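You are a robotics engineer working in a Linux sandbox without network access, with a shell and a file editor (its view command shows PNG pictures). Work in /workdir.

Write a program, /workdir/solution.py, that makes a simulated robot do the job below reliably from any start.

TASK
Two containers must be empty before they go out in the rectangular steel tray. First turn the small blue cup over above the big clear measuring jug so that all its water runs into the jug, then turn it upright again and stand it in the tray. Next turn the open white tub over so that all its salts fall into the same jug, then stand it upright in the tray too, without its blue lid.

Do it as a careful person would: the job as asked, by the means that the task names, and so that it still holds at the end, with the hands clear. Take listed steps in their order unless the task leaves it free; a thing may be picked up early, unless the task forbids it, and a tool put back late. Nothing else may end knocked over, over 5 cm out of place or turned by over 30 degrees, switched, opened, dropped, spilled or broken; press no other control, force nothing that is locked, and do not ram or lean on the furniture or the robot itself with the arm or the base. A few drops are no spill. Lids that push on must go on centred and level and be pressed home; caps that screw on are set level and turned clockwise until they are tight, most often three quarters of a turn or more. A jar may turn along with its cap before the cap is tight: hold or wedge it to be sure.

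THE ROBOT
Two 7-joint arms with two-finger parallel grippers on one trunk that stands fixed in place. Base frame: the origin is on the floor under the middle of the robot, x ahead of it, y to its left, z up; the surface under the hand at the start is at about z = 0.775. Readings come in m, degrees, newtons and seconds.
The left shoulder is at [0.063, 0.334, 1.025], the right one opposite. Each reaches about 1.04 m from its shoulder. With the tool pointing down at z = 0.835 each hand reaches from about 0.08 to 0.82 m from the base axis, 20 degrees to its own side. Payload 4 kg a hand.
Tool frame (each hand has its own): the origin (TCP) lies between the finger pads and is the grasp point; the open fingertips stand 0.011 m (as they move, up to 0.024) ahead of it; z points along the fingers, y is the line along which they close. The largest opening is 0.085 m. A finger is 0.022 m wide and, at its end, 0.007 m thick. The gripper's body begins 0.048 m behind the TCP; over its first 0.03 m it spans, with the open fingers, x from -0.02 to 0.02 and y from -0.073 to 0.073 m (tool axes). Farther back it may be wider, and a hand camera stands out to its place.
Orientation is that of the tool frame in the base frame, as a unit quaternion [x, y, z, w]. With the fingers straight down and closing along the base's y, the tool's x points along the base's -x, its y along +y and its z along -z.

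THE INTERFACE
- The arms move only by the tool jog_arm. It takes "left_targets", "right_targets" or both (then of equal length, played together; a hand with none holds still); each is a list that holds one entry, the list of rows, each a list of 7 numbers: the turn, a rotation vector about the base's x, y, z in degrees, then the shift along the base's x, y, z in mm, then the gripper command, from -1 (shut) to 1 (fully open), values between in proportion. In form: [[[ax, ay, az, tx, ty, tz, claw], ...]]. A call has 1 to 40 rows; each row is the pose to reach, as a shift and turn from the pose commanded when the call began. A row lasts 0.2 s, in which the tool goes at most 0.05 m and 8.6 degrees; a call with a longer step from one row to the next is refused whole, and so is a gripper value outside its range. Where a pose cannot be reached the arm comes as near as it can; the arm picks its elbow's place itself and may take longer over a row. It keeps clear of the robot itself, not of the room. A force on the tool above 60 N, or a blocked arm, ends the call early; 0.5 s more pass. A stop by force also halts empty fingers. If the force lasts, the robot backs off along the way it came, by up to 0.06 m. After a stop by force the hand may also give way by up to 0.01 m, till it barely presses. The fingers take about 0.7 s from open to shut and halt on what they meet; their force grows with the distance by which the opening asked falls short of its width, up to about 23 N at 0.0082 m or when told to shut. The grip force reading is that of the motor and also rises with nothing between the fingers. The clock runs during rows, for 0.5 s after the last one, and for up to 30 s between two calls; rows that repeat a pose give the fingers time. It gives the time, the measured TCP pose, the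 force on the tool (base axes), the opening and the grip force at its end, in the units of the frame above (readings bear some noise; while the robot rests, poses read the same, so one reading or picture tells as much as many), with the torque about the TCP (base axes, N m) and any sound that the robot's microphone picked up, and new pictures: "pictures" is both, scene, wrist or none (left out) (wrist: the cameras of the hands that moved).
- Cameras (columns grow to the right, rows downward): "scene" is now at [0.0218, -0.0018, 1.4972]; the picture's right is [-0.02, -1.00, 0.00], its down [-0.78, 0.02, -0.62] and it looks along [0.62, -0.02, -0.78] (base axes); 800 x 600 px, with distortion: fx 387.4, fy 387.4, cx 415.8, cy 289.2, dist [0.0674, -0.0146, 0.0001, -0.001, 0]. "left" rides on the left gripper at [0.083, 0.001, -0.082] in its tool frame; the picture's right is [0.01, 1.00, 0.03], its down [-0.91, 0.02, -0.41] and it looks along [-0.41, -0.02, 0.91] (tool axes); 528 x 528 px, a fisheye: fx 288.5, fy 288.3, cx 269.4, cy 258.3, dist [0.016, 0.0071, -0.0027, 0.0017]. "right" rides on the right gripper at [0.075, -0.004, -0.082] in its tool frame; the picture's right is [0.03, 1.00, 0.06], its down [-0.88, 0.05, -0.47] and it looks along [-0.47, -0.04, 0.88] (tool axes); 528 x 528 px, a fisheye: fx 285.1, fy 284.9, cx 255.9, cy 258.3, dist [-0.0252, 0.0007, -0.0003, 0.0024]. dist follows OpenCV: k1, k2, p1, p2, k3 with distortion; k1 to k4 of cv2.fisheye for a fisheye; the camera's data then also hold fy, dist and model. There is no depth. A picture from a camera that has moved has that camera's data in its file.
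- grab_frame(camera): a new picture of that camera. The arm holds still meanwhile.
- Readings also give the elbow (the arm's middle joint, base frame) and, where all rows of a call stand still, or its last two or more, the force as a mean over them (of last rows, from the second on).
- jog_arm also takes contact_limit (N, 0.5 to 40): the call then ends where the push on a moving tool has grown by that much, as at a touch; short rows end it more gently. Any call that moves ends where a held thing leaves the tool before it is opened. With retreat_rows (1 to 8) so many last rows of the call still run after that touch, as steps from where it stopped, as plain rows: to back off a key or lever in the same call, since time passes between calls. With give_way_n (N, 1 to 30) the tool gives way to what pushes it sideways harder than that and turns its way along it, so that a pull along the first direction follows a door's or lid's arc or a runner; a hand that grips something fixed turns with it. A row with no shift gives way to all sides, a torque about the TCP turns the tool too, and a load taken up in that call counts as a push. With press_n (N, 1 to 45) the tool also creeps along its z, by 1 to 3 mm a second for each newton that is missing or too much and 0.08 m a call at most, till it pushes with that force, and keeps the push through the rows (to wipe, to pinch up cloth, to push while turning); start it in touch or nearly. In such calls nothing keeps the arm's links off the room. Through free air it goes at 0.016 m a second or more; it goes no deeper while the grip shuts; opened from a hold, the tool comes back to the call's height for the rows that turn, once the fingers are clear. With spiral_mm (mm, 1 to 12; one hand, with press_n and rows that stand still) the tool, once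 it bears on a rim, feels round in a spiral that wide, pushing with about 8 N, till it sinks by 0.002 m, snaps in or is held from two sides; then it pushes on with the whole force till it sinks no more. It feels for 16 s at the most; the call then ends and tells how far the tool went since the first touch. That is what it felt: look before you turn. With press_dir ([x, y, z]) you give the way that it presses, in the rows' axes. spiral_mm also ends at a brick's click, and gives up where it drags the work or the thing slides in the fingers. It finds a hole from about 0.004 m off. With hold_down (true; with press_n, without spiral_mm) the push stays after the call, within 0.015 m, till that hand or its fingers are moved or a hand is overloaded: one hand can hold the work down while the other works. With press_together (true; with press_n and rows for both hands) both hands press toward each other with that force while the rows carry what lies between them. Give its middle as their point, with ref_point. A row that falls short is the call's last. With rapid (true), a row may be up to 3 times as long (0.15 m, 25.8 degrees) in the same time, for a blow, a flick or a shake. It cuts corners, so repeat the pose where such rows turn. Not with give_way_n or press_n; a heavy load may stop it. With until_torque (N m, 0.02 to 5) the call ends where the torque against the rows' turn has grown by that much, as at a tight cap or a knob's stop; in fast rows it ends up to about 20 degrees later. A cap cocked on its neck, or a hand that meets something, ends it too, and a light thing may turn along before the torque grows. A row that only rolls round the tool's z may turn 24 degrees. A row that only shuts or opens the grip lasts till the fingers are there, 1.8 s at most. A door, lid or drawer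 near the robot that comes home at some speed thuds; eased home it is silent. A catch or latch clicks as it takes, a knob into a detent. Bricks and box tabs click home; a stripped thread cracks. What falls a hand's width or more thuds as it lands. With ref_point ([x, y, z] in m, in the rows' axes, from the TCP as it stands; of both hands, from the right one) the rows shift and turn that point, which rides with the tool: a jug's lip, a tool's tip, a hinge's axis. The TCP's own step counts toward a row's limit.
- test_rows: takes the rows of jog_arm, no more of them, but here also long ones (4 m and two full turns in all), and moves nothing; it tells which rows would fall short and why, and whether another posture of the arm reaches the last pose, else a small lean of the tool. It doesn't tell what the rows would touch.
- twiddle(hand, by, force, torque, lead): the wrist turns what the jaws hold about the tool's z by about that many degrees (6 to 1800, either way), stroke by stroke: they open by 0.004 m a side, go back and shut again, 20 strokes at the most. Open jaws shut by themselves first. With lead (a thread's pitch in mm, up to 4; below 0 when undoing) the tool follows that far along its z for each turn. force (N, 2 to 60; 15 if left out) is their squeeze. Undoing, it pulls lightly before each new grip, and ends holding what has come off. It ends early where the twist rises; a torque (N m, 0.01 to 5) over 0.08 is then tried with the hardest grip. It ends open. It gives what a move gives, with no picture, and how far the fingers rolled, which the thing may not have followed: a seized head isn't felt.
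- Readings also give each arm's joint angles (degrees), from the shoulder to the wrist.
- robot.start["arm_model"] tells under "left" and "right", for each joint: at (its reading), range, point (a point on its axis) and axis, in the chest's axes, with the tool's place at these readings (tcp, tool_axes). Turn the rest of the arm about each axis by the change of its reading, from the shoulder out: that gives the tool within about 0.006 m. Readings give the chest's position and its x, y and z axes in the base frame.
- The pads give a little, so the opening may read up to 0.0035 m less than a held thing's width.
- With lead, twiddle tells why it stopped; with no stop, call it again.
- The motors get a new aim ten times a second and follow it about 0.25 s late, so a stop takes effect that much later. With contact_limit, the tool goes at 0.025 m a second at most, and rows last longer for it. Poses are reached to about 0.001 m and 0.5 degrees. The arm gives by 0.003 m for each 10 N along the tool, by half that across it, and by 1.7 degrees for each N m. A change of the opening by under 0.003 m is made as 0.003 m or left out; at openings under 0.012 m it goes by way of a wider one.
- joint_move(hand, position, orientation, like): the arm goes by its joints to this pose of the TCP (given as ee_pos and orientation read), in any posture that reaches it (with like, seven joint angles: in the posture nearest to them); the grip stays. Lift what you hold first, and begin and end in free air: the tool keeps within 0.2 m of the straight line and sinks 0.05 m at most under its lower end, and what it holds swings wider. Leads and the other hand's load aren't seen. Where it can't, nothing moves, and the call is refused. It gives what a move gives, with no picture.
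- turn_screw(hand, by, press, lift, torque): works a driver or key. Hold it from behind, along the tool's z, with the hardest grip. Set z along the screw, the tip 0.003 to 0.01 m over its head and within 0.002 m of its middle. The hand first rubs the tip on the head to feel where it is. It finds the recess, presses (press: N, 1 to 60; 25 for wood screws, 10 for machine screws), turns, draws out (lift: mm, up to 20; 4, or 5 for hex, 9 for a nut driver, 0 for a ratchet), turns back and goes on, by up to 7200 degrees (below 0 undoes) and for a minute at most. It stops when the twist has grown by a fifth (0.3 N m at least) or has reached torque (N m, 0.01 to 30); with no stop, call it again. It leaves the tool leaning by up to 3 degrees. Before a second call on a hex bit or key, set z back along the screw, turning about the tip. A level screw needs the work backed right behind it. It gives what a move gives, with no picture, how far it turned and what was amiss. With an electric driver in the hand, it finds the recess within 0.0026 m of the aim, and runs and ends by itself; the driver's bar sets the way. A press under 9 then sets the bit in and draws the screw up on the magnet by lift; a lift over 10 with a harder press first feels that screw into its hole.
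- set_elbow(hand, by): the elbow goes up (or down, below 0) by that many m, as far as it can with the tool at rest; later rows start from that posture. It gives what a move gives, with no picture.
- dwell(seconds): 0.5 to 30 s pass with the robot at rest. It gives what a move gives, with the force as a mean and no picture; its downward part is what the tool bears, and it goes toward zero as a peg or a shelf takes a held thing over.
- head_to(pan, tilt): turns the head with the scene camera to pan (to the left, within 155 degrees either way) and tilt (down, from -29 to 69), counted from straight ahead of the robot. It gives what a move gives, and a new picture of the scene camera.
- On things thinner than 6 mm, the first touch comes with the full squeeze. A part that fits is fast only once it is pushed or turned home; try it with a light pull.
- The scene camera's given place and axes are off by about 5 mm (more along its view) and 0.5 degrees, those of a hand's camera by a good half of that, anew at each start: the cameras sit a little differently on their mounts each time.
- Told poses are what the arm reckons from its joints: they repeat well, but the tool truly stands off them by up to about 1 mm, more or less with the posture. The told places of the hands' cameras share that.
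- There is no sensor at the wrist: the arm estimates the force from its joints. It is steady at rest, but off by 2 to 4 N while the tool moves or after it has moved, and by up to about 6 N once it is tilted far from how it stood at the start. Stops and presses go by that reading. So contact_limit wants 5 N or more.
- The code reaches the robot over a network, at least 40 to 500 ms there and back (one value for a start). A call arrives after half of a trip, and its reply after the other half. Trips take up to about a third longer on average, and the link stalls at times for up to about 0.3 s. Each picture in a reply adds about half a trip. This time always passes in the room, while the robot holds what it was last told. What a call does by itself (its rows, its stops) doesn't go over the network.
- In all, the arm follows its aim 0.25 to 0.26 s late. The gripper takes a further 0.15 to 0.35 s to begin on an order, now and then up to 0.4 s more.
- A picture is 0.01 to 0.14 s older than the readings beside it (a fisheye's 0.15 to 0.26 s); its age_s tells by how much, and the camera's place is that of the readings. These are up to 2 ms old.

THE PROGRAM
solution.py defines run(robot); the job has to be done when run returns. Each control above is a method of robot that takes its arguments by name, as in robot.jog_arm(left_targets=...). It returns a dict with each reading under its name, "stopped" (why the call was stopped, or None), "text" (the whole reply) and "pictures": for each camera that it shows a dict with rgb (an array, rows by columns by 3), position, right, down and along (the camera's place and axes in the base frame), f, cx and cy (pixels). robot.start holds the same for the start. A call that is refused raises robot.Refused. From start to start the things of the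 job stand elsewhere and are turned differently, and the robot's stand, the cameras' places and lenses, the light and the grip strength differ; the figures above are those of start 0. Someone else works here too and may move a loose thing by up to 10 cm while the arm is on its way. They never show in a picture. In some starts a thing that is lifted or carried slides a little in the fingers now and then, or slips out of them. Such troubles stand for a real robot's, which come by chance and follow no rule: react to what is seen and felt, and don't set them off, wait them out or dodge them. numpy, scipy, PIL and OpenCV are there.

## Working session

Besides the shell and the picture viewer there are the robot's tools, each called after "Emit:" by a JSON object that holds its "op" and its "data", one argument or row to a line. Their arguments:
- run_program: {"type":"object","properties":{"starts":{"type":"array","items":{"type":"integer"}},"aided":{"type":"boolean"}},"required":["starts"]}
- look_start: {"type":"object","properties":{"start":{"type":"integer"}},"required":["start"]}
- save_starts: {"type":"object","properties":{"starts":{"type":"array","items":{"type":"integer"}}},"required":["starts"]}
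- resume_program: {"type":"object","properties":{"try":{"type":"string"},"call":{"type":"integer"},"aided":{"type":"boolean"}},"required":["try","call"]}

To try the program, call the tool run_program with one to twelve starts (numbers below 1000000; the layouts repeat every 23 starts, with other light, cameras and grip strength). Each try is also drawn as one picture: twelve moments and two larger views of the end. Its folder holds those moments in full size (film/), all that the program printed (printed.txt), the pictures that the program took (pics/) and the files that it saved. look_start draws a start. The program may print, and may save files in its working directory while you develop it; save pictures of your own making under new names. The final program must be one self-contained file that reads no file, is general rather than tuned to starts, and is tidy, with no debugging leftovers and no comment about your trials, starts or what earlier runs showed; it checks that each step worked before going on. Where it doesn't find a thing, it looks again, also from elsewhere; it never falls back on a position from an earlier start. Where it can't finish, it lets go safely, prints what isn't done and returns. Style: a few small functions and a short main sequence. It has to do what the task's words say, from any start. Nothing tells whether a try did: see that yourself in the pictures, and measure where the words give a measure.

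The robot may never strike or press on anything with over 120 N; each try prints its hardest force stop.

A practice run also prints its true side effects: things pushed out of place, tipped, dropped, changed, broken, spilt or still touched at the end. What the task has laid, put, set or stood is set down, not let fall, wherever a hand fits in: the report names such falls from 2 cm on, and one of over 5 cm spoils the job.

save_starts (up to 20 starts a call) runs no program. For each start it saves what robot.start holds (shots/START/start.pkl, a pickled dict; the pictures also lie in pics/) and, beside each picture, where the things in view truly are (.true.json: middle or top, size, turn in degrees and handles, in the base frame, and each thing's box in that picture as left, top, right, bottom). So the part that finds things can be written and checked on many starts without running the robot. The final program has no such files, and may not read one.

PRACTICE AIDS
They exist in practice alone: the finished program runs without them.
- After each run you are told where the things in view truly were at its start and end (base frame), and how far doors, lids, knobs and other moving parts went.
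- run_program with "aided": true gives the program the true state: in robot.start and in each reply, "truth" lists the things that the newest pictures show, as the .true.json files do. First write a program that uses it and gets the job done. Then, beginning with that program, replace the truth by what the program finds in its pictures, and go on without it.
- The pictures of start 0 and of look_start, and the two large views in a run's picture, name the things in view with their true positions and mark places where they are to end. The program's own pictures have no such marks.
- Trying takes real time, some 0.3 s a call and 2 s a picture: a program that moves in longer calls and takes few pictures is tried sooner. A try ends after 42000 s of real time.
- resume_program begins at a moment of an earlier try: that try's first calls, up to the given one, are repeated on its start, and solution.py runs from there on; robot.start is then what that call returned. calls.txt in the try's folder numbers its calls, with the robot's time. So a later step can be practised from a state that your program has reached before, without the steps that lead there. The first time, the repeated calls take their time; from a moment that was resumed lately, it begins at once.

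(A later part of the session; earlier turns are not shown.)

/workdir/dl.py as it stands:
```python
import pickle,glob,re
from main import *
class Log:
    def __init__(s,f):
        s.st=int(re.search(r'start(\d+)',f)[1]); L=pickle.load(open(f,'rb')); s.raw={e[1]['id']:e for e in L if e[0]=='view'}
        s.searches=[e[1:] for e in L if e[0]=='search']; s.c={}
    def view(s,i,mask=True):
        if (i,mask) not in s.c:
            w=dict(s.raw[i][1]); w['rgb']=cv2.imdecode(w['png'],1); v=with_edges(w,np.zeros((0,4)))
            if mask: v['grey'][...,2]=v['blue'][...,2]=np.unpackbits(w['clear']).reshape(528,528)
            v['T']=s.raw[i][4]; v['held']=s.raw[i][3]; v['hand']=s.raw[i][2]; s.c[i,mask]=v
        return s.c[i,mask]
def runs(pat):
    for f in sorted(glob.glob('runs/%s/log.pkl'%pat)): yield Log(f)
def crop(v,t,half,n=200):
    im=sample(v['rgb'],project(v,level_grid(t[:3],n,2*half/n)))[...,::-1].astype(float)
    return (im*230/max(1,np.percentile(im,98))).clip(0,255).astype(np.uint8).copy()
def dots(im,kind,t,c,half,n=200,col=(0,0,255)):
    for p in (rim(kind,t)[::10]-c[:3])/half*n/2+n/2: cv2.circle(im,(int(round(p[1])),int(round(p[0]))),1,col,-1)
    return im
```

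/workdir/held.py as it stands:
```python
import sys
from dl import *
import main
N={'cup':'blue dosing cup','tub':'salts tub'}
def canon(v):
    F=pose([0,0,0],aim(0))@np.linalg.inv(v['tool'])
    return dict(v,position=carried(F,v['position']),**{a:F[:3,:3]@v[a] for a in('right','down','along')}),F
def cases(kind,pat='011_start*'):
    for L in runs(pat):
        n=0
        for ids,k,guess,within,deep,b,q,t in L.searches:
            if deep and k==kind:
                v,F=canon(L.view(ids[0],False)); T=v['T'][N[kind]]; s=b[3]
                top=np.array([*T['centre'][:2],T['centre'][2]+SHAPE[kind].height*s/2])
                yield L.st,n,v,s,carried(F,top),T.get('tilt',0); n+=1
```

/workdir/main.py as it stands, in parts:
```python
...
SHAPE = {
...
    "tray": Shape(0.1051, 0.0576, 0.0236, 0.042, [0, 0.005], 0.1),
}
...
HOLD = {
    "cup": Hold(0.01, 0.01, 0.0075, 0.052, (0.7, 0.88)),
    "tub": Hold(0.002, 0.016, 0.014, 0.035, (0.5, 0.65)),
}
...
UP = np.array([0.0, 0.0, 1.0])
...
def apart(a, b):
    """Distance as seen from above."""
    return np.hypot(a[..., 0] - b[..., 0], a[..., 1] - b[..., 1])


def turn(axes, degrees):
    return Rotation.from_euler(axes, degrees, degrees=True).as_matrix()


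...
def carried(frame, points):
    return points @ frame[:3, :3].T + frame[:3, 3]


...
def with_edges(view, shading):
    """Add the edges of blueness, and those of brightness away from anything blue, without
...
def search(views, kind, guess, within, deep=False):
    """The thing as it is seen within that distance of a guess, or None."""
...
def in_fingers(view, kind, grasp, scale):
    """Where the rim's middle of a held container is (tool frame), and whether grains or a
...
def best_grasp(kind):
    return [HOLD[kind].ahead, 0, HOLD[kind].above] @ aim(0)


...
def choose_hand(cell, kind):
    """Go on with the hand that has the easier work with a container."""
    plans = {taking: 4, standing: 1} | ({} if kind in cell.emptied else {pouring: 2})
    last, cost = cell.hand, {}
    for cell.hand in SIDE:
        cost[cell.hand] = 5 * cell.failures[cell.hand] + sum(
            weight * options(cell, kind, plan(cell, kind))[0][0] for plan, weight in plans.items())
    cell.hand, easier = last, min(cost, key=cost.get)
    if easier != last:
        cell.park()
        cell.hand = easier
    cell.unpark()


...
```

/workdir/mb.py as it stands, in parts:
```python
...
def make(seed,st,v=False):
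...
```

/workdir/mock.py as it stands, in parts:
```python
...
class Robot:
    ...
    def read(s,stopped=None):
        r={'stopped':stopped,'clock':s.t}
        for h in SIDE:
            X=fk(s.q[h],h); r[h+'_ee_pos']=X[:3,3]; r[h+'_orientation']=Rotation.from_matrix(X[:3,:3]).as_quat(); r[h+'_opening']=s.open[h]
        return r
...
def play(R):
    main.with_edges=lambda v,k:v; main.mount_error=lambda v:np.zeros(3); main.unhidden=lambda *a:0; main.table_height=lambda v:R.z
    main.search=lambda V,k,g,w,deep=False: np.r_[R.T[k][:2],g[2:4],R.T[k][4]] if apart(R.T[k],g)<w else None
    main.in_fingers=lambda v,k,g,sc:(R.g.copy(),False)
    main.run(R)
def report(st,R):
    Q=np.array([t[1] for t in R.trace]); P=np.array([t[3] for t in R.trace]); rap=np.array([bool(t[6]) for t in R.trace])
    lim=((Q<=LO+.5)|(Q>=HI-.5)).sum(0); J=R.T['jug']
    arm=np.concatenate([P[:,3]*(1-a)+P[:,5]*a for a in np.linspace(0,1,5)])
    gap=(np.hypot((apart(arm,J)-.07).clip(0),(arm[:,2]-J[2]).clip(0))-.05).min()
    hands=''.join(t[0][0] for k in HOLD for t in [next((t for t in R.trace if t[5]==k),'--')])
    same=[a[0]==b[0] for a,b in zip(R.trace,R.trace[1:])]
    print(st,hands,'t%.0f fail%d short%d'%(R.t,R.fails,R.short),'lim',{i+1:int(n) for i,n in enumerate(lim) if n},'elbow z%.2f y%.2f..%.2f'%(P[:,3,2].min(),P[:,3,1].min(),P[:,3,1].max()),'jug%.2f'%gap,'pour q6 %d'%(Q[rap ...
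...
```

View /workdir/v/a.png

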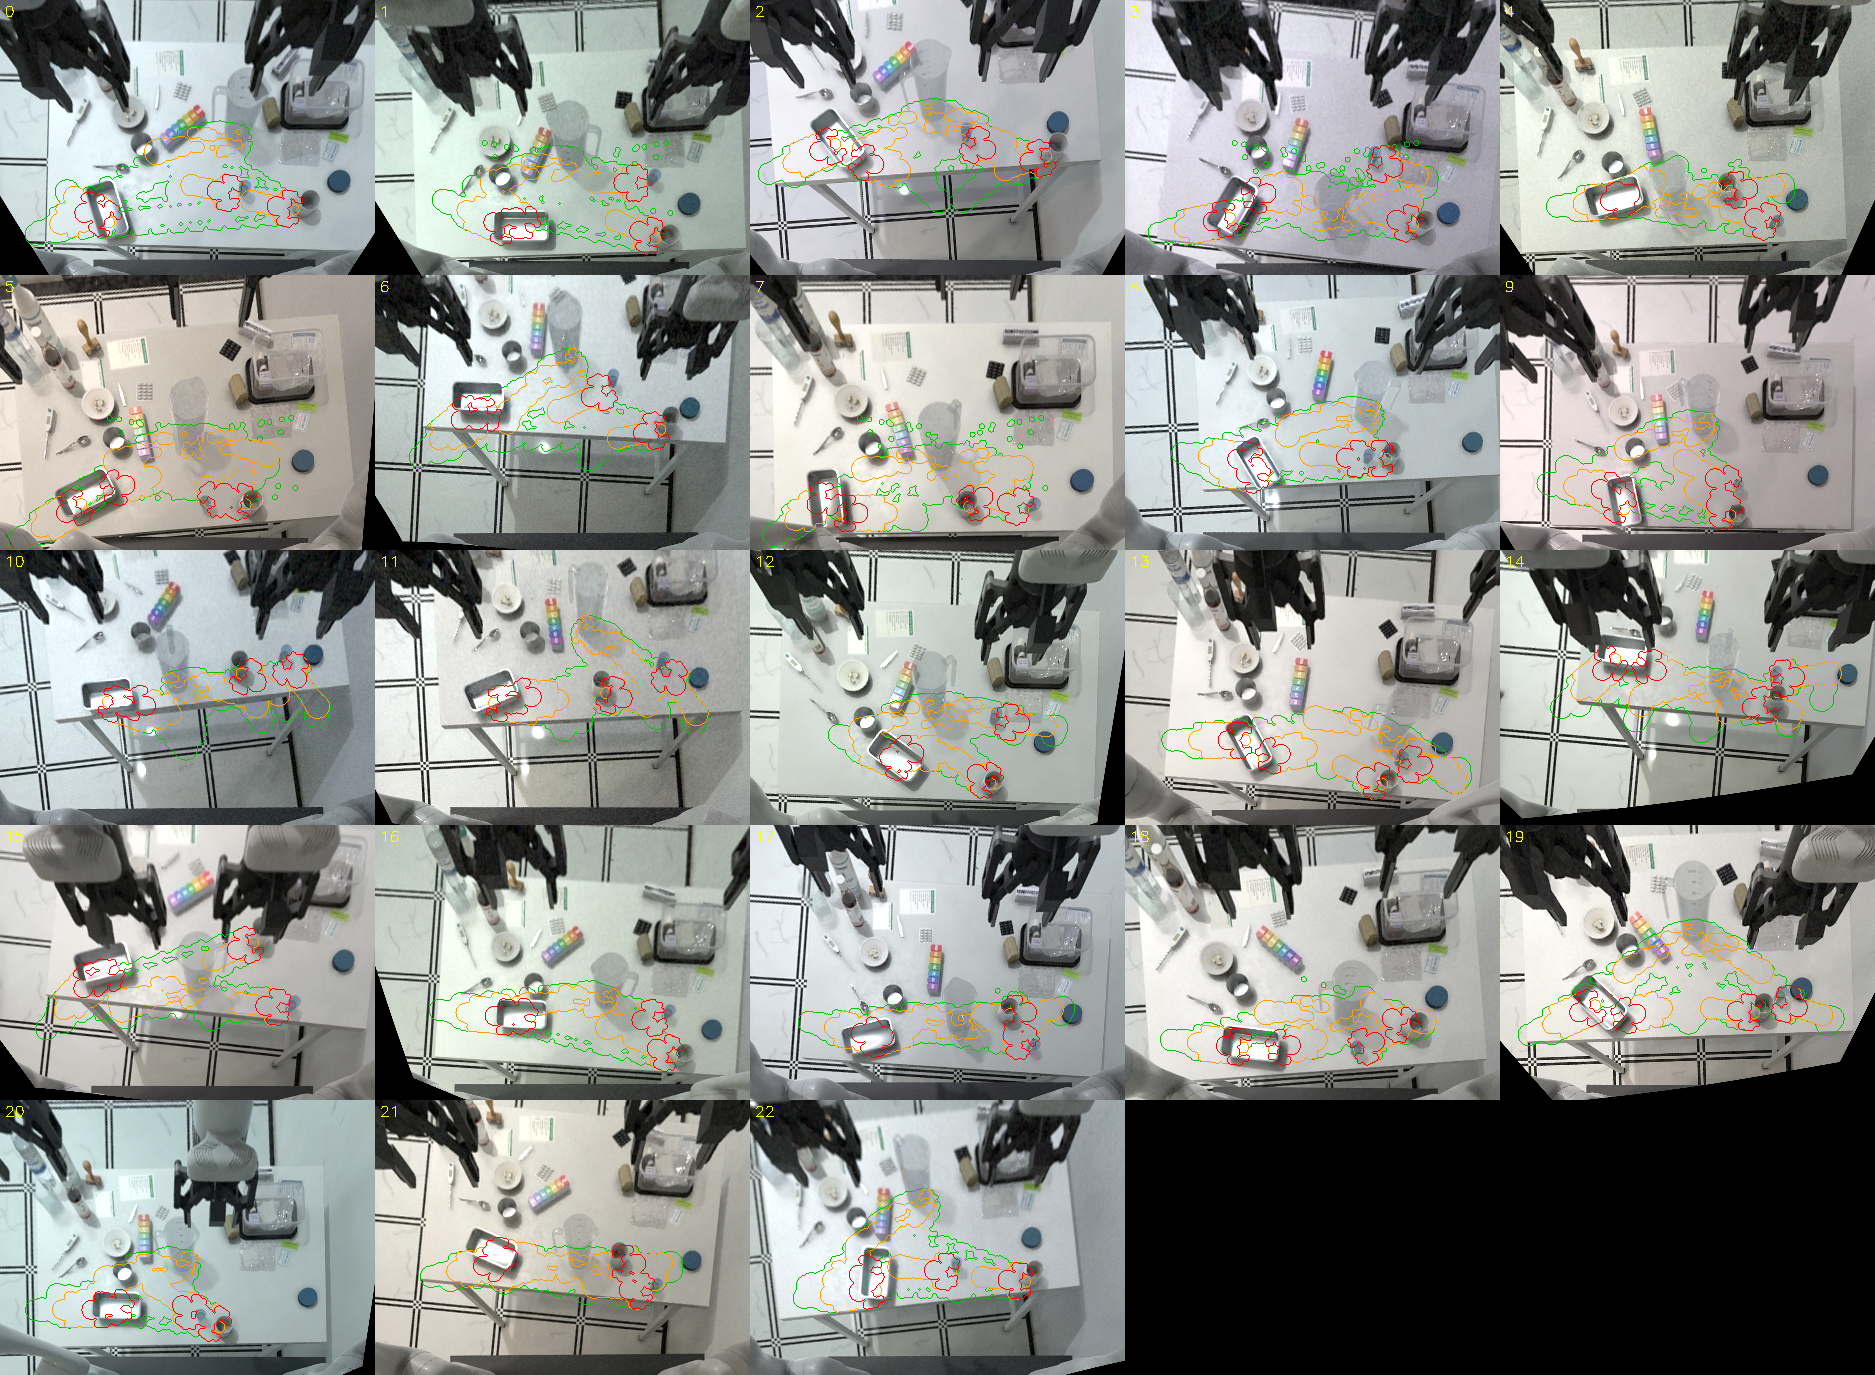

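```bash
cd /workdir && python3 - <<'E'
s=open('main.py').read()
def rep(a,b):
    global s
    assert s.count(a)==1,(a,s.count(a)); s=s.replace(a,b)
rep('cost[cell.hand] = 5 * cell.failures[cell.hand] + sum(','cost[cell.hand] = 5 * cell.failures[cell.hand] + 0.5 * (cell.hand != last) + sum(')
open('main.py','w').write(s)
s=open('dl.py').read()
rep("v=with_edges(w,np.zeros((0,4)))","v=with_edges(w,.7 if s.raw[i][3] else 0)")
rep("v['grey'][...,2]=v['blue'][...,2]=np.unpackbits(w['clear']).reshape(528,528)","v['clear']=np.unpackbits(w['clear']).reshape(528,528).astype(np.float32)")
open('dl.py','w').write(s)
E
cat > t31.py <<'E'
import main,time
from held import *
F=[]; _f=main.fit
def f2(*a,**k):
    r=_f(*a,**k); F.append(r); return r
main.fit=f2
R={}; tt=[]
for L in runs('011_*'):
    g=None; line='%d'%L.st
    for i in sorted(L.raw):
        k=L.raw[i][3]
        if not k: g=None; continue
        v=L.view(i,False); s=L.searches[0][5][3]; line+=' |' if g is None else ''; F.clear(); t0=time.process_time()
        g,full=in_fingers(v,k,best_grasp(k) if g is None else g,s); tt.append(time.process_time()-t0); T=v['T'][N[k]]
        line+=' %.0f%s'%(1000*(carried(v['tool'],g)[2]-T['centre'][2]-SHAPE[k].height*s/2),'F'*int(full)); R.setdefault('hold '+k,[]).append((L.st,max(f[0] for f in F),0,0))
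    print(line)
    for ids,k,g,w,deep,b,q,t in L.searches:
        if len(ids)==1 and not deep:
            F.clear(); x=search([L.view(ids[0])],k,g,w); t=t[0]
            R.setdefault('near %s %s'%(k,L.raw[ids[0]][3]),[]).append((L.st,max([f[0] for f in F[1:] if apart(f[1],t)<.012],default=0),max([f[0] for f in F if apart(f[1],t)>=.012],default=0),99 if x is None else 1000*apart(x,t)))
for k,r in R.items():
    r=np.array(r); ra=r[:,1]/(r[:,2]+1e-3); o=np.argsort(ra)[:4]
    print(k,'q',np.sort(r[:,1])[:3].round(2),np.median(r[:,1]).round(2),'bad',r[:,2].max().round(2),'ratio',ra[o].round(1),r[o,0].astype(int),'err',r[:,3].mean().round(1),r[:,3].max().round(1))
print(np.mean(tt))
E
cat > m2.py <<'E'
from mb import *
def mover(k):
    def hook(s,h,X):
        if not hasattr(s,'done') and s.t>45 and np.linalg.norm(X[:3,3]-s.T[k][:3])<.18: s.done=1; s.T[k][:2]+=[.05,.06]
    return hook
def slider(k,d,after=0):
    def hook(s,h,X):
        if not hasattr(s,'done') and s.held==k and X[2,3]>s.z+.15 and s.t>after: s.done=1; s.g-=d*UP@X[:3,:3]
    return hook
def dropper(k):
    def hook(s,h,X):
        if not hasattr(s,'done') and s.held==k and X[2,3]>s.z+.06: s.done=1; s.held=None; s.T[k][2]=s.z+SHAPE[k].height*s.s; return 'left the tool'
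    return hook
for n,h in [('move '+k,mover(k)) for k in SHAPE]+[('slide',slider('tub',.025)),('slide little',slider('cup',.01)),('slide late',slider('cup',.02,90)),('drop',dropper('tub')),('drop',dropper('cup'))]:
    R=make(0,1); R.hook=h; play(R); report(n,R); print('  ',[((R.T[k]-R.T['tray'])[:3]@turn('Z',R.T['tray'][4])).round(3) for k in HOLD])
E
export OMP_NUM_THREADS=1; python3 m2.py > a.txt 2>&1 & python3 t31.py; wait; cut -c1-70 a.txt
```

```text
6 | -3F -3F -3F -4F -3F -1 -2 -2 -2 -1 | 2F 2F 3F 3F 3F 3 2 2 2 1
69 | -2F -3F -3F -3F -3F -2 -2 -3 -2 -2 | 3F 1F 1F -1F 54F 53F -2F -2F -1F 56F 55F -1F -1F -2 -2 -2 -2 -2
7 | -2F -2F -2F -3F -3F
70 | -2F -2F -2F -2F -2F -2 -3 -3 -3 -2 -2 -2 -2 -3
71 | -2F -2F -1F -2F -2F -2 -2 -2 -2 -2 | 6F 6F 7F 7F 7F 6 6 6 6 2
72 | -4F
73 | 1F 1F 1F 1F 1F
74 | -1F -3F -2F -3F -3F -3 -2 -3 -3 -3 | 1F 1F 1F 1F 2F -2 -1 -1 -1 -2
77 | 1F -0F 0F 0F 0F -0 1 0 0F 1F | 3F 4F 4F 3F 3F 3 4 3 3 4
78 | -3F -3F -3F -3F -3F -3 -4 -3 -3 -3 | 1F -3F -3F -3F -3F -2 -3 -3 -3 -2
79 | -1F -1F -1F -0F -1F -1 -1 -0F -2F 55 54 -1F -1F -1 | 0F 0F -0F -0F -0F 3 4 3 3 4
80 | -1F -2F -1F -2F -2F -1 -1 -1 -2 -1 | -0F -1F -0F -0F -1F -0 -0 -0 -0 0
hold cup q [0.5  0.56 0.56] 0.67 bad 0.0 ratio [502.7 556.8 557.  560.4] [72  6  6  6] err 0.0 0.0
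hold tub q [0.34 0.38 0.38] 0.45 bad 0.0 ratio [344.5 382.3 383.2 384.7] [78 79 79 79] err 0.0 0.0
near cup None q [0.41 0.43 0.43] 0.78 bad 0.22 ratio [2.7 3.  3.  3.1] [ 6 71 79 79] err 1.1 3.1
near jug cup q [0.09 0.1  0.11] 0.2 bad 0.12 ratio [1.6 1.8 1.8 2.2] [69 69 73 78] err 2.0 6.0
near tray cup q [0.14 0.16 0.19] 0.27 bad 0.22 ratio [1.1 1.2 1.4 1.5] [79 78 79 78] err 2.1 4.7
near tub None q [0.23 0.24 0.24] 0.39 bad 0.36 ratio [0.7 1.  1.3 1.5] [71 80 74  6] err 5.6 122.4
near jug tub q [0.1  0.1  0.11] 0.16 bad 0.1 ratio [1.1 1.3 2.  2.3] [69 69 74 79] err 2.5 5.6
near tray tub q [0.09 0.09 0.11] 0.17 bad 0.12 ratio [1.4 1.5 1.5 1.6] [71 79 79 74] err 2.3 4.9
0.23293831669035575
move cup ll t208 fail0 short0 lim {} elbow z1.28 y-0.41..0.45 jug0.06 
   [array([ 0.052, -0.   ,  0.006]), array([-0.035, -0.   ,  0.02 ])]
move tub ll t208 fail0 short0 lim {} elbow z1.26 y-0.41..0.44 jug0.07 
   [array([ 0.052, -0.   ,  0.006]), array([-0.035, -0.   ,  0.02 ])]
move jug ll t208 fail0 short0 lim {} elbow z1.26 y-0.41..0.44 jug0.12 
   [array([ 0.052, -0.   ,  0.006]), array([-0.035, -0.   ,  0.02 ])]
move tray ll t211 fail0 short0 lim {} elbow z1.26 y-0.41..0.50 jug0.07
   [array([ 0.052, -0.   ,  0.006]), array([-0.035, -0.   ,  0.02 ])]
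slide ll t242 fail0 short0 lim {} elbow z1.26 y-0.41..0.44 jug0.07 pou
   [array([ 0.052, -0.   ,  0.006]), array([-0.035, -0.   ,  0.02 ])]
slide little ll t199 fail0 short0 lim {} elbow z1.26 y-0.41..0.44 jug0
   [array([ 0.052, -0.   ,  0.006]), array([-0.035, -0.   ,  0.02 ])]
slide late ll t193 fail0 short0 lim {} elbow z1.26 y-0.41..0.44 jug0.0
   [array([ 0.052, -0.   ,  0.006]), array([-0.035, -0.   ,  0.02 ])]
Attempt 1 ended: left the tool
drop ll t265 fail0 short0 lim {} elbow z1.26 y-0.41..0.44 jug0.07 pour
   [array([ 0.052, -0.   ,  0.006]), array([-0.035, -0.   ,  0.02 ])]
Attempt 1 ended: left the tool
drop ll t264 fail0 short0 lim {} elbow z1.26 y-0.41..0.44 jug0.07 pour
   [array([ 0.052, -0.   ,  0.006]), array([-0.035, -0.   ,  0.02 ])]
```

```bash
cd /workdir && wc -l main.py devlog.py && sed -n 1,420p main.py
```

```text
  688 main.py
   60 devlog.py
  748 total
"""Empty the blue cup, then the salts tub, into the jug and stand both in the steel tray.

A thing is known by its rim, as the array (x, y, z, scale, yaw), and is found by matching
the rim's outline to the edges in pictures of the hand cameras. Poses are 4 x 4 matrices;
lengths are in metres and angles in degrees.
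"""
from collections import namedtuple
from contextlib import suppress
from functools import cache
from itertools import product
from operator import itemgetter

import cv2
import numpy as np
from scipy.fft import fft2, ifft2
from scipy.optimize import minimize
from scipy.spatial.transform import Rotation
from scipy.special import cosdg, sindg

# A rim at scale 1: half length, half width, corner radius, height, how far inside it its
# visible edges run, and the least match that counts as seeing it.
Shape = namedtuple("Shape", "length width radius height insets seen")
SHAPE = {
    "cup": Shape(0.0228, 0.0228, 0.0228, 0.045, [0], 0.27),
    "tub": Shape(0.037, 0.037, 0.037, 0.0595, [0.0022], 0.18),
    "jug": Shape(0.063, 0.063, 0.063, 0.153, [0], 0.07),
    "tray": Shape(0.1051, 0.0576, 0.0236, 0.042, [0, 0.005], 0.1),
}
# A container: how far ahead of the TCP and above it the rim's middle is held, by how much
# it is squeezed, its place along the tray, and the part of its radius where contents show.
Hold = namedtuple("Hold", "ahead above squeeze slot contents")
HOLD = {
    "cup": Hold(0.01, 0.01, 0.0075, 0.052, (0.7, 0.88)),
    "tub": Hold(0.002, 0.016, 0.014, 0.035, (0.5, 0.65)),
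}
# Work at a thing: the place along it, and the ways to choose from. A way is a list of poses,
# counted from that place and heading along x; the first two are for looking.
Step = namedtuple("Step", "kind along ways")

TABLE_HEIGHT, TRAY_FLOOR = 0.775, 0.004  # at scale 1
SIDE = {"right": -1, "left": 1}
UPPER_ARM, FOREARM, WRIST, OPEN = 0.421, 0.314, 0.31, 0.085
PITCH = 45  # of the fingers below level while a container is upright
OVER = 150  # how far a container is turned over
UP = np.array([0.0, 0.0, 1.0])


class Trouble(Exception):
    """A step did not work."""


# ---------------------------------------------------------------- geometry

def apart(a, b):
    """Distance as seen from above."""
    return np.hypot(a[..., 0] - b[..., 0], a[..., 1] - b[..., 1])


def turn(axes, degrees):
    return Rotation.from_euler(axes, degrees, degrees=True).as_matrix()


def pose(position, rotation=np.eye(3)):
    return np.vstack([np.column_stack([rotation, position]), [0, 0, 0, 1]])


def aim(yaw, pitch=PITCH, roll=0):
    """Tool axes with the fingers heading for yaw, pitch below level, the camera on top."""
    return turn("ZYZ", [yaw, 90 + pitch, 180 + roll])


def heading(vector):
    return np.degrees(np.arctan2(vector[1], vector[0]))


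def carried(frame, points):
    return points @ frame[:3, :3].T + frame[:3, 3]


def raised(frame, z):
    return pose(max(z - frame[2, 3], 0) * UP) @ frame


def change(a, b):
    """Turn (degrees) and shift from pose a to pose b."""
    spin = Rotation.from_matrix(b[:3, :3] @ a[:3, :3].T)
    return spin.as_rotvec(degrees=True), b[:3, 3] - a[:3, 3]


def glide(poses, step, angle):
    """The way through these poses in short steps and turns, without the first pose."""
    for a, b in zip(poses, poses[1:]):
        spin, shift = change(a, b)
        n = 1 + int(max(np.linalg.norm(shift) / step, np.linalg.norm(spin) / angle))
        for t in np.arange(1, n + 1) / n:
            turned = Rotation.from_rotvec(t * spin, degrees=True).as_matrix()
            yield pose(a[:3, 3] + t * shift, turned @ a[:3, :3])


def shoulder(hand):
    return np.array([0.063, 0.334 * SIDE[hand], 1.025])


def hand_balls(opening):
    """Balls (x, y, z, radius) that cover fingers, camera and, last, the wrist."""
    f = opening / 2
    half = np.array([
        (0, f + 0.002, 0.008, 0.012), (0, f + 0.005, -0.012, 0.012),
        (0, f + 0.017, -0.03, 0.016), (0, 0.055, -0.055, 0.019), (0, 0.055, -0.075, 0.019),
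        (0, 0.02, -0.06, 0.021), (-0.036, 0.012, -0.1, 0.021), (0.083, 0, -0.1, 0.024),
        (0.055, 0.03, -0.157, 0.022), (0, 0, -0.115, 0.04), (0, 0, -0.16, 0.042),
        (0, 0, -0.21, 0.042), (0, 0, -0.26, 0.045), (0, 0, -0.31, 0.05)])
    return np.vstack([half, half * [1, -1, 1, 1]])


@cache
def outline(kind, inset, n):
    """Evenly spaced points of a rim at scale 1, as complex numbers."""
    a, b, r = np.subtract(SHAPE[kind][:3], inset)
    t = (np.arange(401) + 0.5) * np.pi / 200
    p = r * np.exp(1j * t) + (a - r) * np.sign(np.cos(t)) + 1j * (b - r) * np.sign(np.sin(t))
    run = np.append(0, np.cumsum(abs(np.diff(p))))
    return np.interp(np.arange(n) * run[-1] / n, run, p)


def rim(kind, thing, inset=0, n=120):
    p = outline(kind, inset, n) * thing[3] * np.exp(1j * np.radians(thing[4]))
    return thing[:3] + np.column_stack([p.real, p.imag, np.zeros(n)])


# ------------------------------------------------------------------ vision

def project(view, points):
    """Pixels of points in the picture of a hand's fisheye camera."""
    offset = points - view["position"]
    x, y, z = (offset @ view[axis] for axis in ("right", "down", "along"))
    r = np.hypot(x, y) + 1e-12
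    angle = np.arctan2(r, z)
    gain = angle * np.polyval([*view["dist"][::-1], 1], angle ** 2) / r
    return np.stack([view["f"] * gain * x + view["cx"], view["fy"] * gain * y + view["cy"]], -1)


def sample(image, pixels):
    return cv2.remap(image, pixels.astype(np.float32), None, cv2.INTER_LINEAR)


def blurred(image, blur):
    return cv2.GaussianBlur(image.astype(np.float32), (0, 0), blur)


def slopes(image):
    return np.dstack([cv2.Sobel(image, -1, 1, 0), cv2.Sobel(image, -1, 0, 1)])


def mount_error(views):
    """How far a camera sits from its told place (tool axes), by where it shows the edges
    of the open fingers and of the palm."""
    greys = [blurred(view["rgb"].mean(2), 1.1) for view in views]
    slope = slopes(blurred(np.max([grey / np.percentile(grey, 90) for grey in greys], 0), 0.5))
    pad = [(-10.1, 41.9, -19.5), (-12.7, 43.3, 12.5), (7, 43, 12.5), (7, 50, 12.5)]
    lines = [*zip(pad, pad[1:]), ((-1.9, 11, -42.4), (-1.9, 19, -42.4))]
    error = np.zeros(3)
    for step in (0.001, 0.0002):
        errors, score = error + step * np.mgrid[-11:12, -11:12, -11:12].reshape(3, -1).T, 0
        for side, (a, b) in product((1, -1), lines):
            line = np.linspace(a, b, 10)[1:-1] * [1, side, 1] / 1000
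            pixels = project(views[0], carried(views[0]["tool"], line - errors[:, None]))
            u, v = pixels[0, -1] - pixels[0, 0]
            score = score + side * (sample(slope, pixels) @ [v, -u]).mean(1) / np.hypot(u, v)
        error = errors[score.argmax()]
    return error


def unhidden(view, balls):
    """1 for the pixels that none of the tool's balls covers, else 0."""
    clear = np.ones(view["rgb"].shape[:2], np.float32)
    for centre, radius in zip(carried(view["tool"], balls[:, :3]), balls[:, 3]):
        distance = np.linalg.norm(centre - view["position"])
        if (centre - view["position"]) @ view["along"] > 0.4 * distance > 0.016:
            size = int(view["f"] * radius / distance + 3)
            cv2.circle(clear, project(view, centre).astype(int).tolist(), size, 0, -1)
    return clear


def edge_map(image):
    """Slopes, scaled so that the strongest edge of each neighbourhood is nearly 1."""
    slope = slopes(image)
    power = (slope ** 2).sum(2)
    local = cv2.dilate(power, np.ones((5, 5))) + 3 * np.median(power) + 1e-9
    return slope / np.sqrt(local)[..., None]


def with_edges(view, shading):
    """Add the edges of blueness, and those of brightness away from anything blue, without
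    that part of the soft shading."""
    log = np.log(view["rgb"] + 0.25 * np.median(view["rgb"]) + 1)
    blue = blurred(log[..., 2] - log[..., 0], 1.2)
    grey = blurred(log.mean(2), 0.8) - shading * blurred(log.mean(2), 4)
    plain = cv2.dilate(blue, np.ones((9, 9)))[..., None] < np.median(blue) + 0.33
    return dict(view, blue=edge_map(-blue), grey=edge_map(grey) * plain, clear=np.ones_like(blue))


def edges_at(view, kind, points):
    """Pixels, edges and weights (near and unhidden counts most) of a grid of points."""
    pixels = project(view, points)
    weight = sample(view["clear"], pixels) / ((points - view["position"]) ** 2).sum(-1)
    return pixels, sample(view["blue" if kind == "cup" else "grey"], pixels), weight


def level_grid(middle, n, step):
    x, y = (np.mgrid[:n, :n] - n // 2) * step
    return np.dstack([x, y, 0 * x]) + middle


def plan_view(views, kind, grid):
    """Edges on a level grid, as complex numbers whose angle is twice the edge's."""
    total, weights = 0, 1
    for view in views:
        pixels, edge, weight = edges_at(view, kind, grid)
        a, b = ((edge * d).sum(2) for d in np.gradient(pixels, axis=(0, 1)))
        total = total + weight * (edge ** 2).sum(2) * (a + 1j * b) ** 2 / (a * a + b * b + 1e-9)
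        weights = weights + weight
    return (total / weights).astype(np.complex64)


def table_height(views):
    """The level on which the edges of all pictures agree best."""
    def agreement(z):
        return (abs(plan_view(views, None, level_grid([0.65, 0, z], 200, 0.005))) ** 3).sum()
    z = max(np.arange(0.63, 0.86, 0.008), key=agreement)
    return max(z + np.arange(-0.006, 0.007, 0.002), key=agreement)


def rim_match(views, kind, thing):
    """For each point of a rim, how well edges run along it, best if darker inside."""
    total, weights = 0, 1
    points = np.array([rim(kind, thing, inset) for inset in SHAPE[kind].insets])
    for view in views:
        pixels, edge, weight = edges_at(view, kind, points)
        tangent = (np.roll(pixels, 1, 1) - np.roll(pixels, -1, 1)) @ [1, 1j]
        edge = (edge @ [1, 1j]) * abs(tangent) / (tangent + 1e-9)
        match = np.where(edge.imag < 0, 1, 0.4) * edge.imag ** 2 - edge.real ** 2
        total, weights = total + weight * match, weights + weight
    return (total / weights).mean(0)


def fit(views, kind, thing, deep=False):
    """Settle a rim on the edges nearby (deep: in height too); gives its match and the thing."""
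    steps = np.diag([0.002, 0.002, 0.003 * deep, 0, 2 * (kind == "tray")])
    steps = steps[steps.any(1)]
    simplex = np.vstack([np.zeros(len(steps)), np.eye(len(steps))])
    best = minimize(lambda u: -rim_match(views, kind, thing + u @ steps).mean(), simplex[0],
                    method="Nelder-Mead",
                    options=dict(initial_simplex=simplex, xatol=0.05, fatol=0.002))
    thing = thing + best.x @ steps
    arcs = rim_match(views, kind, thing).reshape(12, -1).mean(1)
    return np.sqrt(arcs.clip(0)).mean() ** 2, thing


def candidates(views, kind, guess, within):
    """The likeliest places within that distance of a guess, by correlation in plan view."""
    n = 512 if within > 0.2 else 256
    step = 2.05 * (within + SHAPE[kind].length) / n
    grid = level_grid(guess[:3], n, step)
    spectrum, scores = fft2(plan_view(views, kind, grid)), []
    yaws = guess[4] + (np.arange(-90, 90, 3) if kind == "tray" else np.zeros(1))
    for yaw in yaws:
        kernel = np.zeros_like(spectrum)
        for inset in SHAPE[kind].insets:
            p = rim(kind, [0, 0, 0, guess[3] / step, yaw], inset, 400)[:, :2]
            across = -((np.roll(p, 1, 0) - np.roll(p, -1, 0)) @ [1, 1j]) ** 2
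            np.add.at(kernel, tuple(np.rint(p.T).astype(int)), across / abs(across))
        scores.append(blurred(ifft2(spectrum * fft2(kernel).conj()).real, 1.2))
    best, which = np.max(scores, 0), np.argmax(scores, 0)
    best[apart(grid, guess) > within] = -np.inf
    for _ in range(6 if within > 0.05 else 2):
        peak = np.unravel_index(best.argmax(), best.shape)
        best[apart(grid, grid[peak]) < 8 * step] = -np.inf
        yield np.array([*grid[peak], guess[3], yaws[which[peak]]])


def search(views, kind, guess, within, deep=False):
    """The thing as it is seen within that distance of a guess, or None."""
    levels = np.arange(-0.025, 0.012, 0.005) if deep else [0]
    places = [place for z in levels
              for place in candidates(views, kind, guess + [0, 0, z, 0, 0], within)]
    match, thing = fit(views, kind, guess, deep)
    best = max((fit(views, kind, place, deep) for place in places), key=itemgetter(0))
    if best[0] > 1.3 * match:
        match, thing = best
    return thing if match > SHAPE[kind].seen else None


def in_fingers(view, kind, grasp, scale):
    """Where the rim's middle of a held container is (tool frame), and whether grains or a
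    waterline show in it."""
    level = pose([0, 0, 0], aim(0)) @ np.linalg.inv(view["tool"])
    axes = {axis: level[:3, :3] @ view[axis] for axis in ("right", "down", "along")}
    view = dict(view, position=carried(level, view["position"]), **axes)
    thing = search([view], kind, np.r_[aim(0) @ grasp, scale, 0], 0.02, deep=True)
    if thing is None:
        raise Trouble(f"the {kind} is not seen in the fingers")
    low = thing - [0, 0, 0.75 * SHAPE[kind].height * scale, 0, 0]
    rings = [rim(kind, low * [1, 1, 1, part, 1]) for part in np.linspace(*HOLD[kind].contents)]
    grey = blurred(view["rgb"].mean(2) + 1, 1)
    darker = sample(1 - grey / blurred(grey, 4), project(view, np.array(rings)))
    return thing[:3] @ aim(0), np.median(darker.max(0)) > 0.06


# --------------------------------------------------------------- the robot

class Cell:
    """The robot's working hand, its last readings and what it knows of the table."""

    def __init__(self, robot):
        self.robot, self.now = robot, robot.start
        self.hand, self.asked = "left", OPEN
        self.held = self.grasp = None  # the container, and its rim's middle in the tool frame
        self.home = self.full = None  # the pose it was taken from, and whether contents show
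        self.table = self.scale = None
        self.mounts, self.things, self.emptied = {}, {}, []
        self.failures = dict.fromkeys(SIDE, 0)

    @property
    def tool(self):
        axes = Rotation.from_quat(self.now[self.hand + "_orientation"]).as_matrix()
        return pose(self.now[self.hand + "_ee_pos"], axes)

    @property
    def opening(self):
        return self.now[self.hand + "_opening"]

    @property
    def gripping(self):
        return self.held and self.opening > self.asked + 0.001

    def rows(self, way):
        claw = 2 * self.asked / OPEN - 1
        changes = (change(self.tool, goal) for goal in way)
        rows = [np.r_[spin, 1000 * shift, claw].tolist() for spin, shift in changes]
        return {self.hand + "_targets": [rows]}

    def reaches(self, way):
        return "would fall short" not in self.robot.test_rows(**self.rows(way))["text"]

    def move(self, *goals, step=0.04, rapid=False):
        way = list(glide([self.tool, *goals, goals[-1]], step, 20 if rapid else 8))
        for first in range(0, len(way), 40):
            self.now = self.robot.jog_arm(rapid=rapid, **self.rows(way[first:first + 40]))
            if self.now["stopped"]:
                raise Trouble(self.now["stopped"])
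        if self.held and not self.gripping:
            raise Trouble(f"the {self.held} is not felt in the fingers")

    def lower(self, goal, slack):
        """Go down till a touch, which must not come more than slack above the goal."""
        for _ in range(2):
            way = list(glide([self.tool, goal], 0.0035, 8))[:40]
            self.now = self.robot.jog_arm(contact_limit=6, **self.rows(way))
            if self.tool[2, 3] < goal[2, 3] + slack:
                return
        raise Trouble("something is in the way of the hand")

    def grip(self, opening):
        self.asked = min(opening, OPEN)
        self.move(self.tool)

    def lift_elbow(self):
        self.now = self.robot.set_elbow(hand=self.hand, by=0.3)

    def rise(self):
        if self.tool[2, 3] < 1.09:
            self.move(raised(self.tool, 1.1))

    def park(self):
        self.rise()
        side = SIDE[self.hand]
        facing = Rotation.from_matrix(aim(-40 * side, 55)).as_quat().tolist()
        self.now = self.robot.joint_move(hand=self.hand, position=[0.42, 0.33 * side, 1.28],
                                         orientation=facing, like=[0, 0, 0, 90, 0, 45, 0])

    def unpark(self):
        """Bring a parked hand forward first, so that the shoulder doesn't flip later."""
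        if self.tool[2, 3] > 1.25:
            side = SIDE[self.hand]
            self.move(pose([0.56, 0.1 * side, 1.1], aim(-50 * side, 55)))

    def look(self, *poses):
        """Views of the hand's camera from these poses. The first ones also calibrate it, and
        each shows how a held container sits in the fingers."""
        views = []
        for goal in poses:
            self.move(goal)
            picture = self.robot.grab_frame(camera=self.hand)["pictures"][self.hand]
            views.append(with_edges(dict(picture, tool=self.tool), 0.7 if self.held else 0))
        if self.hand not in self.mounts:
            self.mounts[self.hand] = mount_error(views)
        for view in views:
            view["position"] = view["position"] + view["tool"][:3, :3] @ self.mounts[self.hand]
            balls = hand_balls(self.opening)
            if self.held:
                self.grasp, self.full = in_fingers(view, self.held, self.grasp, self.scale)
                balls = np.vstack([balls, [*self.grasp, SHAPE[self.held].radius * self.scale]])
            view["clear"] = unhidden(view, balls)
        return views


# ---------------------------------------------------------------- planning

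def best_grasp(kind):
    return [HOLD[kind].ahead, 0, HOLD[kind].above] @ aim(0)


def upright(grasp, *offsets):
    """Poses that put the rim's middle so far (back, up) from a place."""
    return [pose([-back, 0, up] - aim(0) @ grasp, aim(0)) for back, up in offsets]


def turning_over(grasp, radius, height, side, steepest):
    """Poses that tip a container forward and to a side, its lip low over the jug's middle.
```

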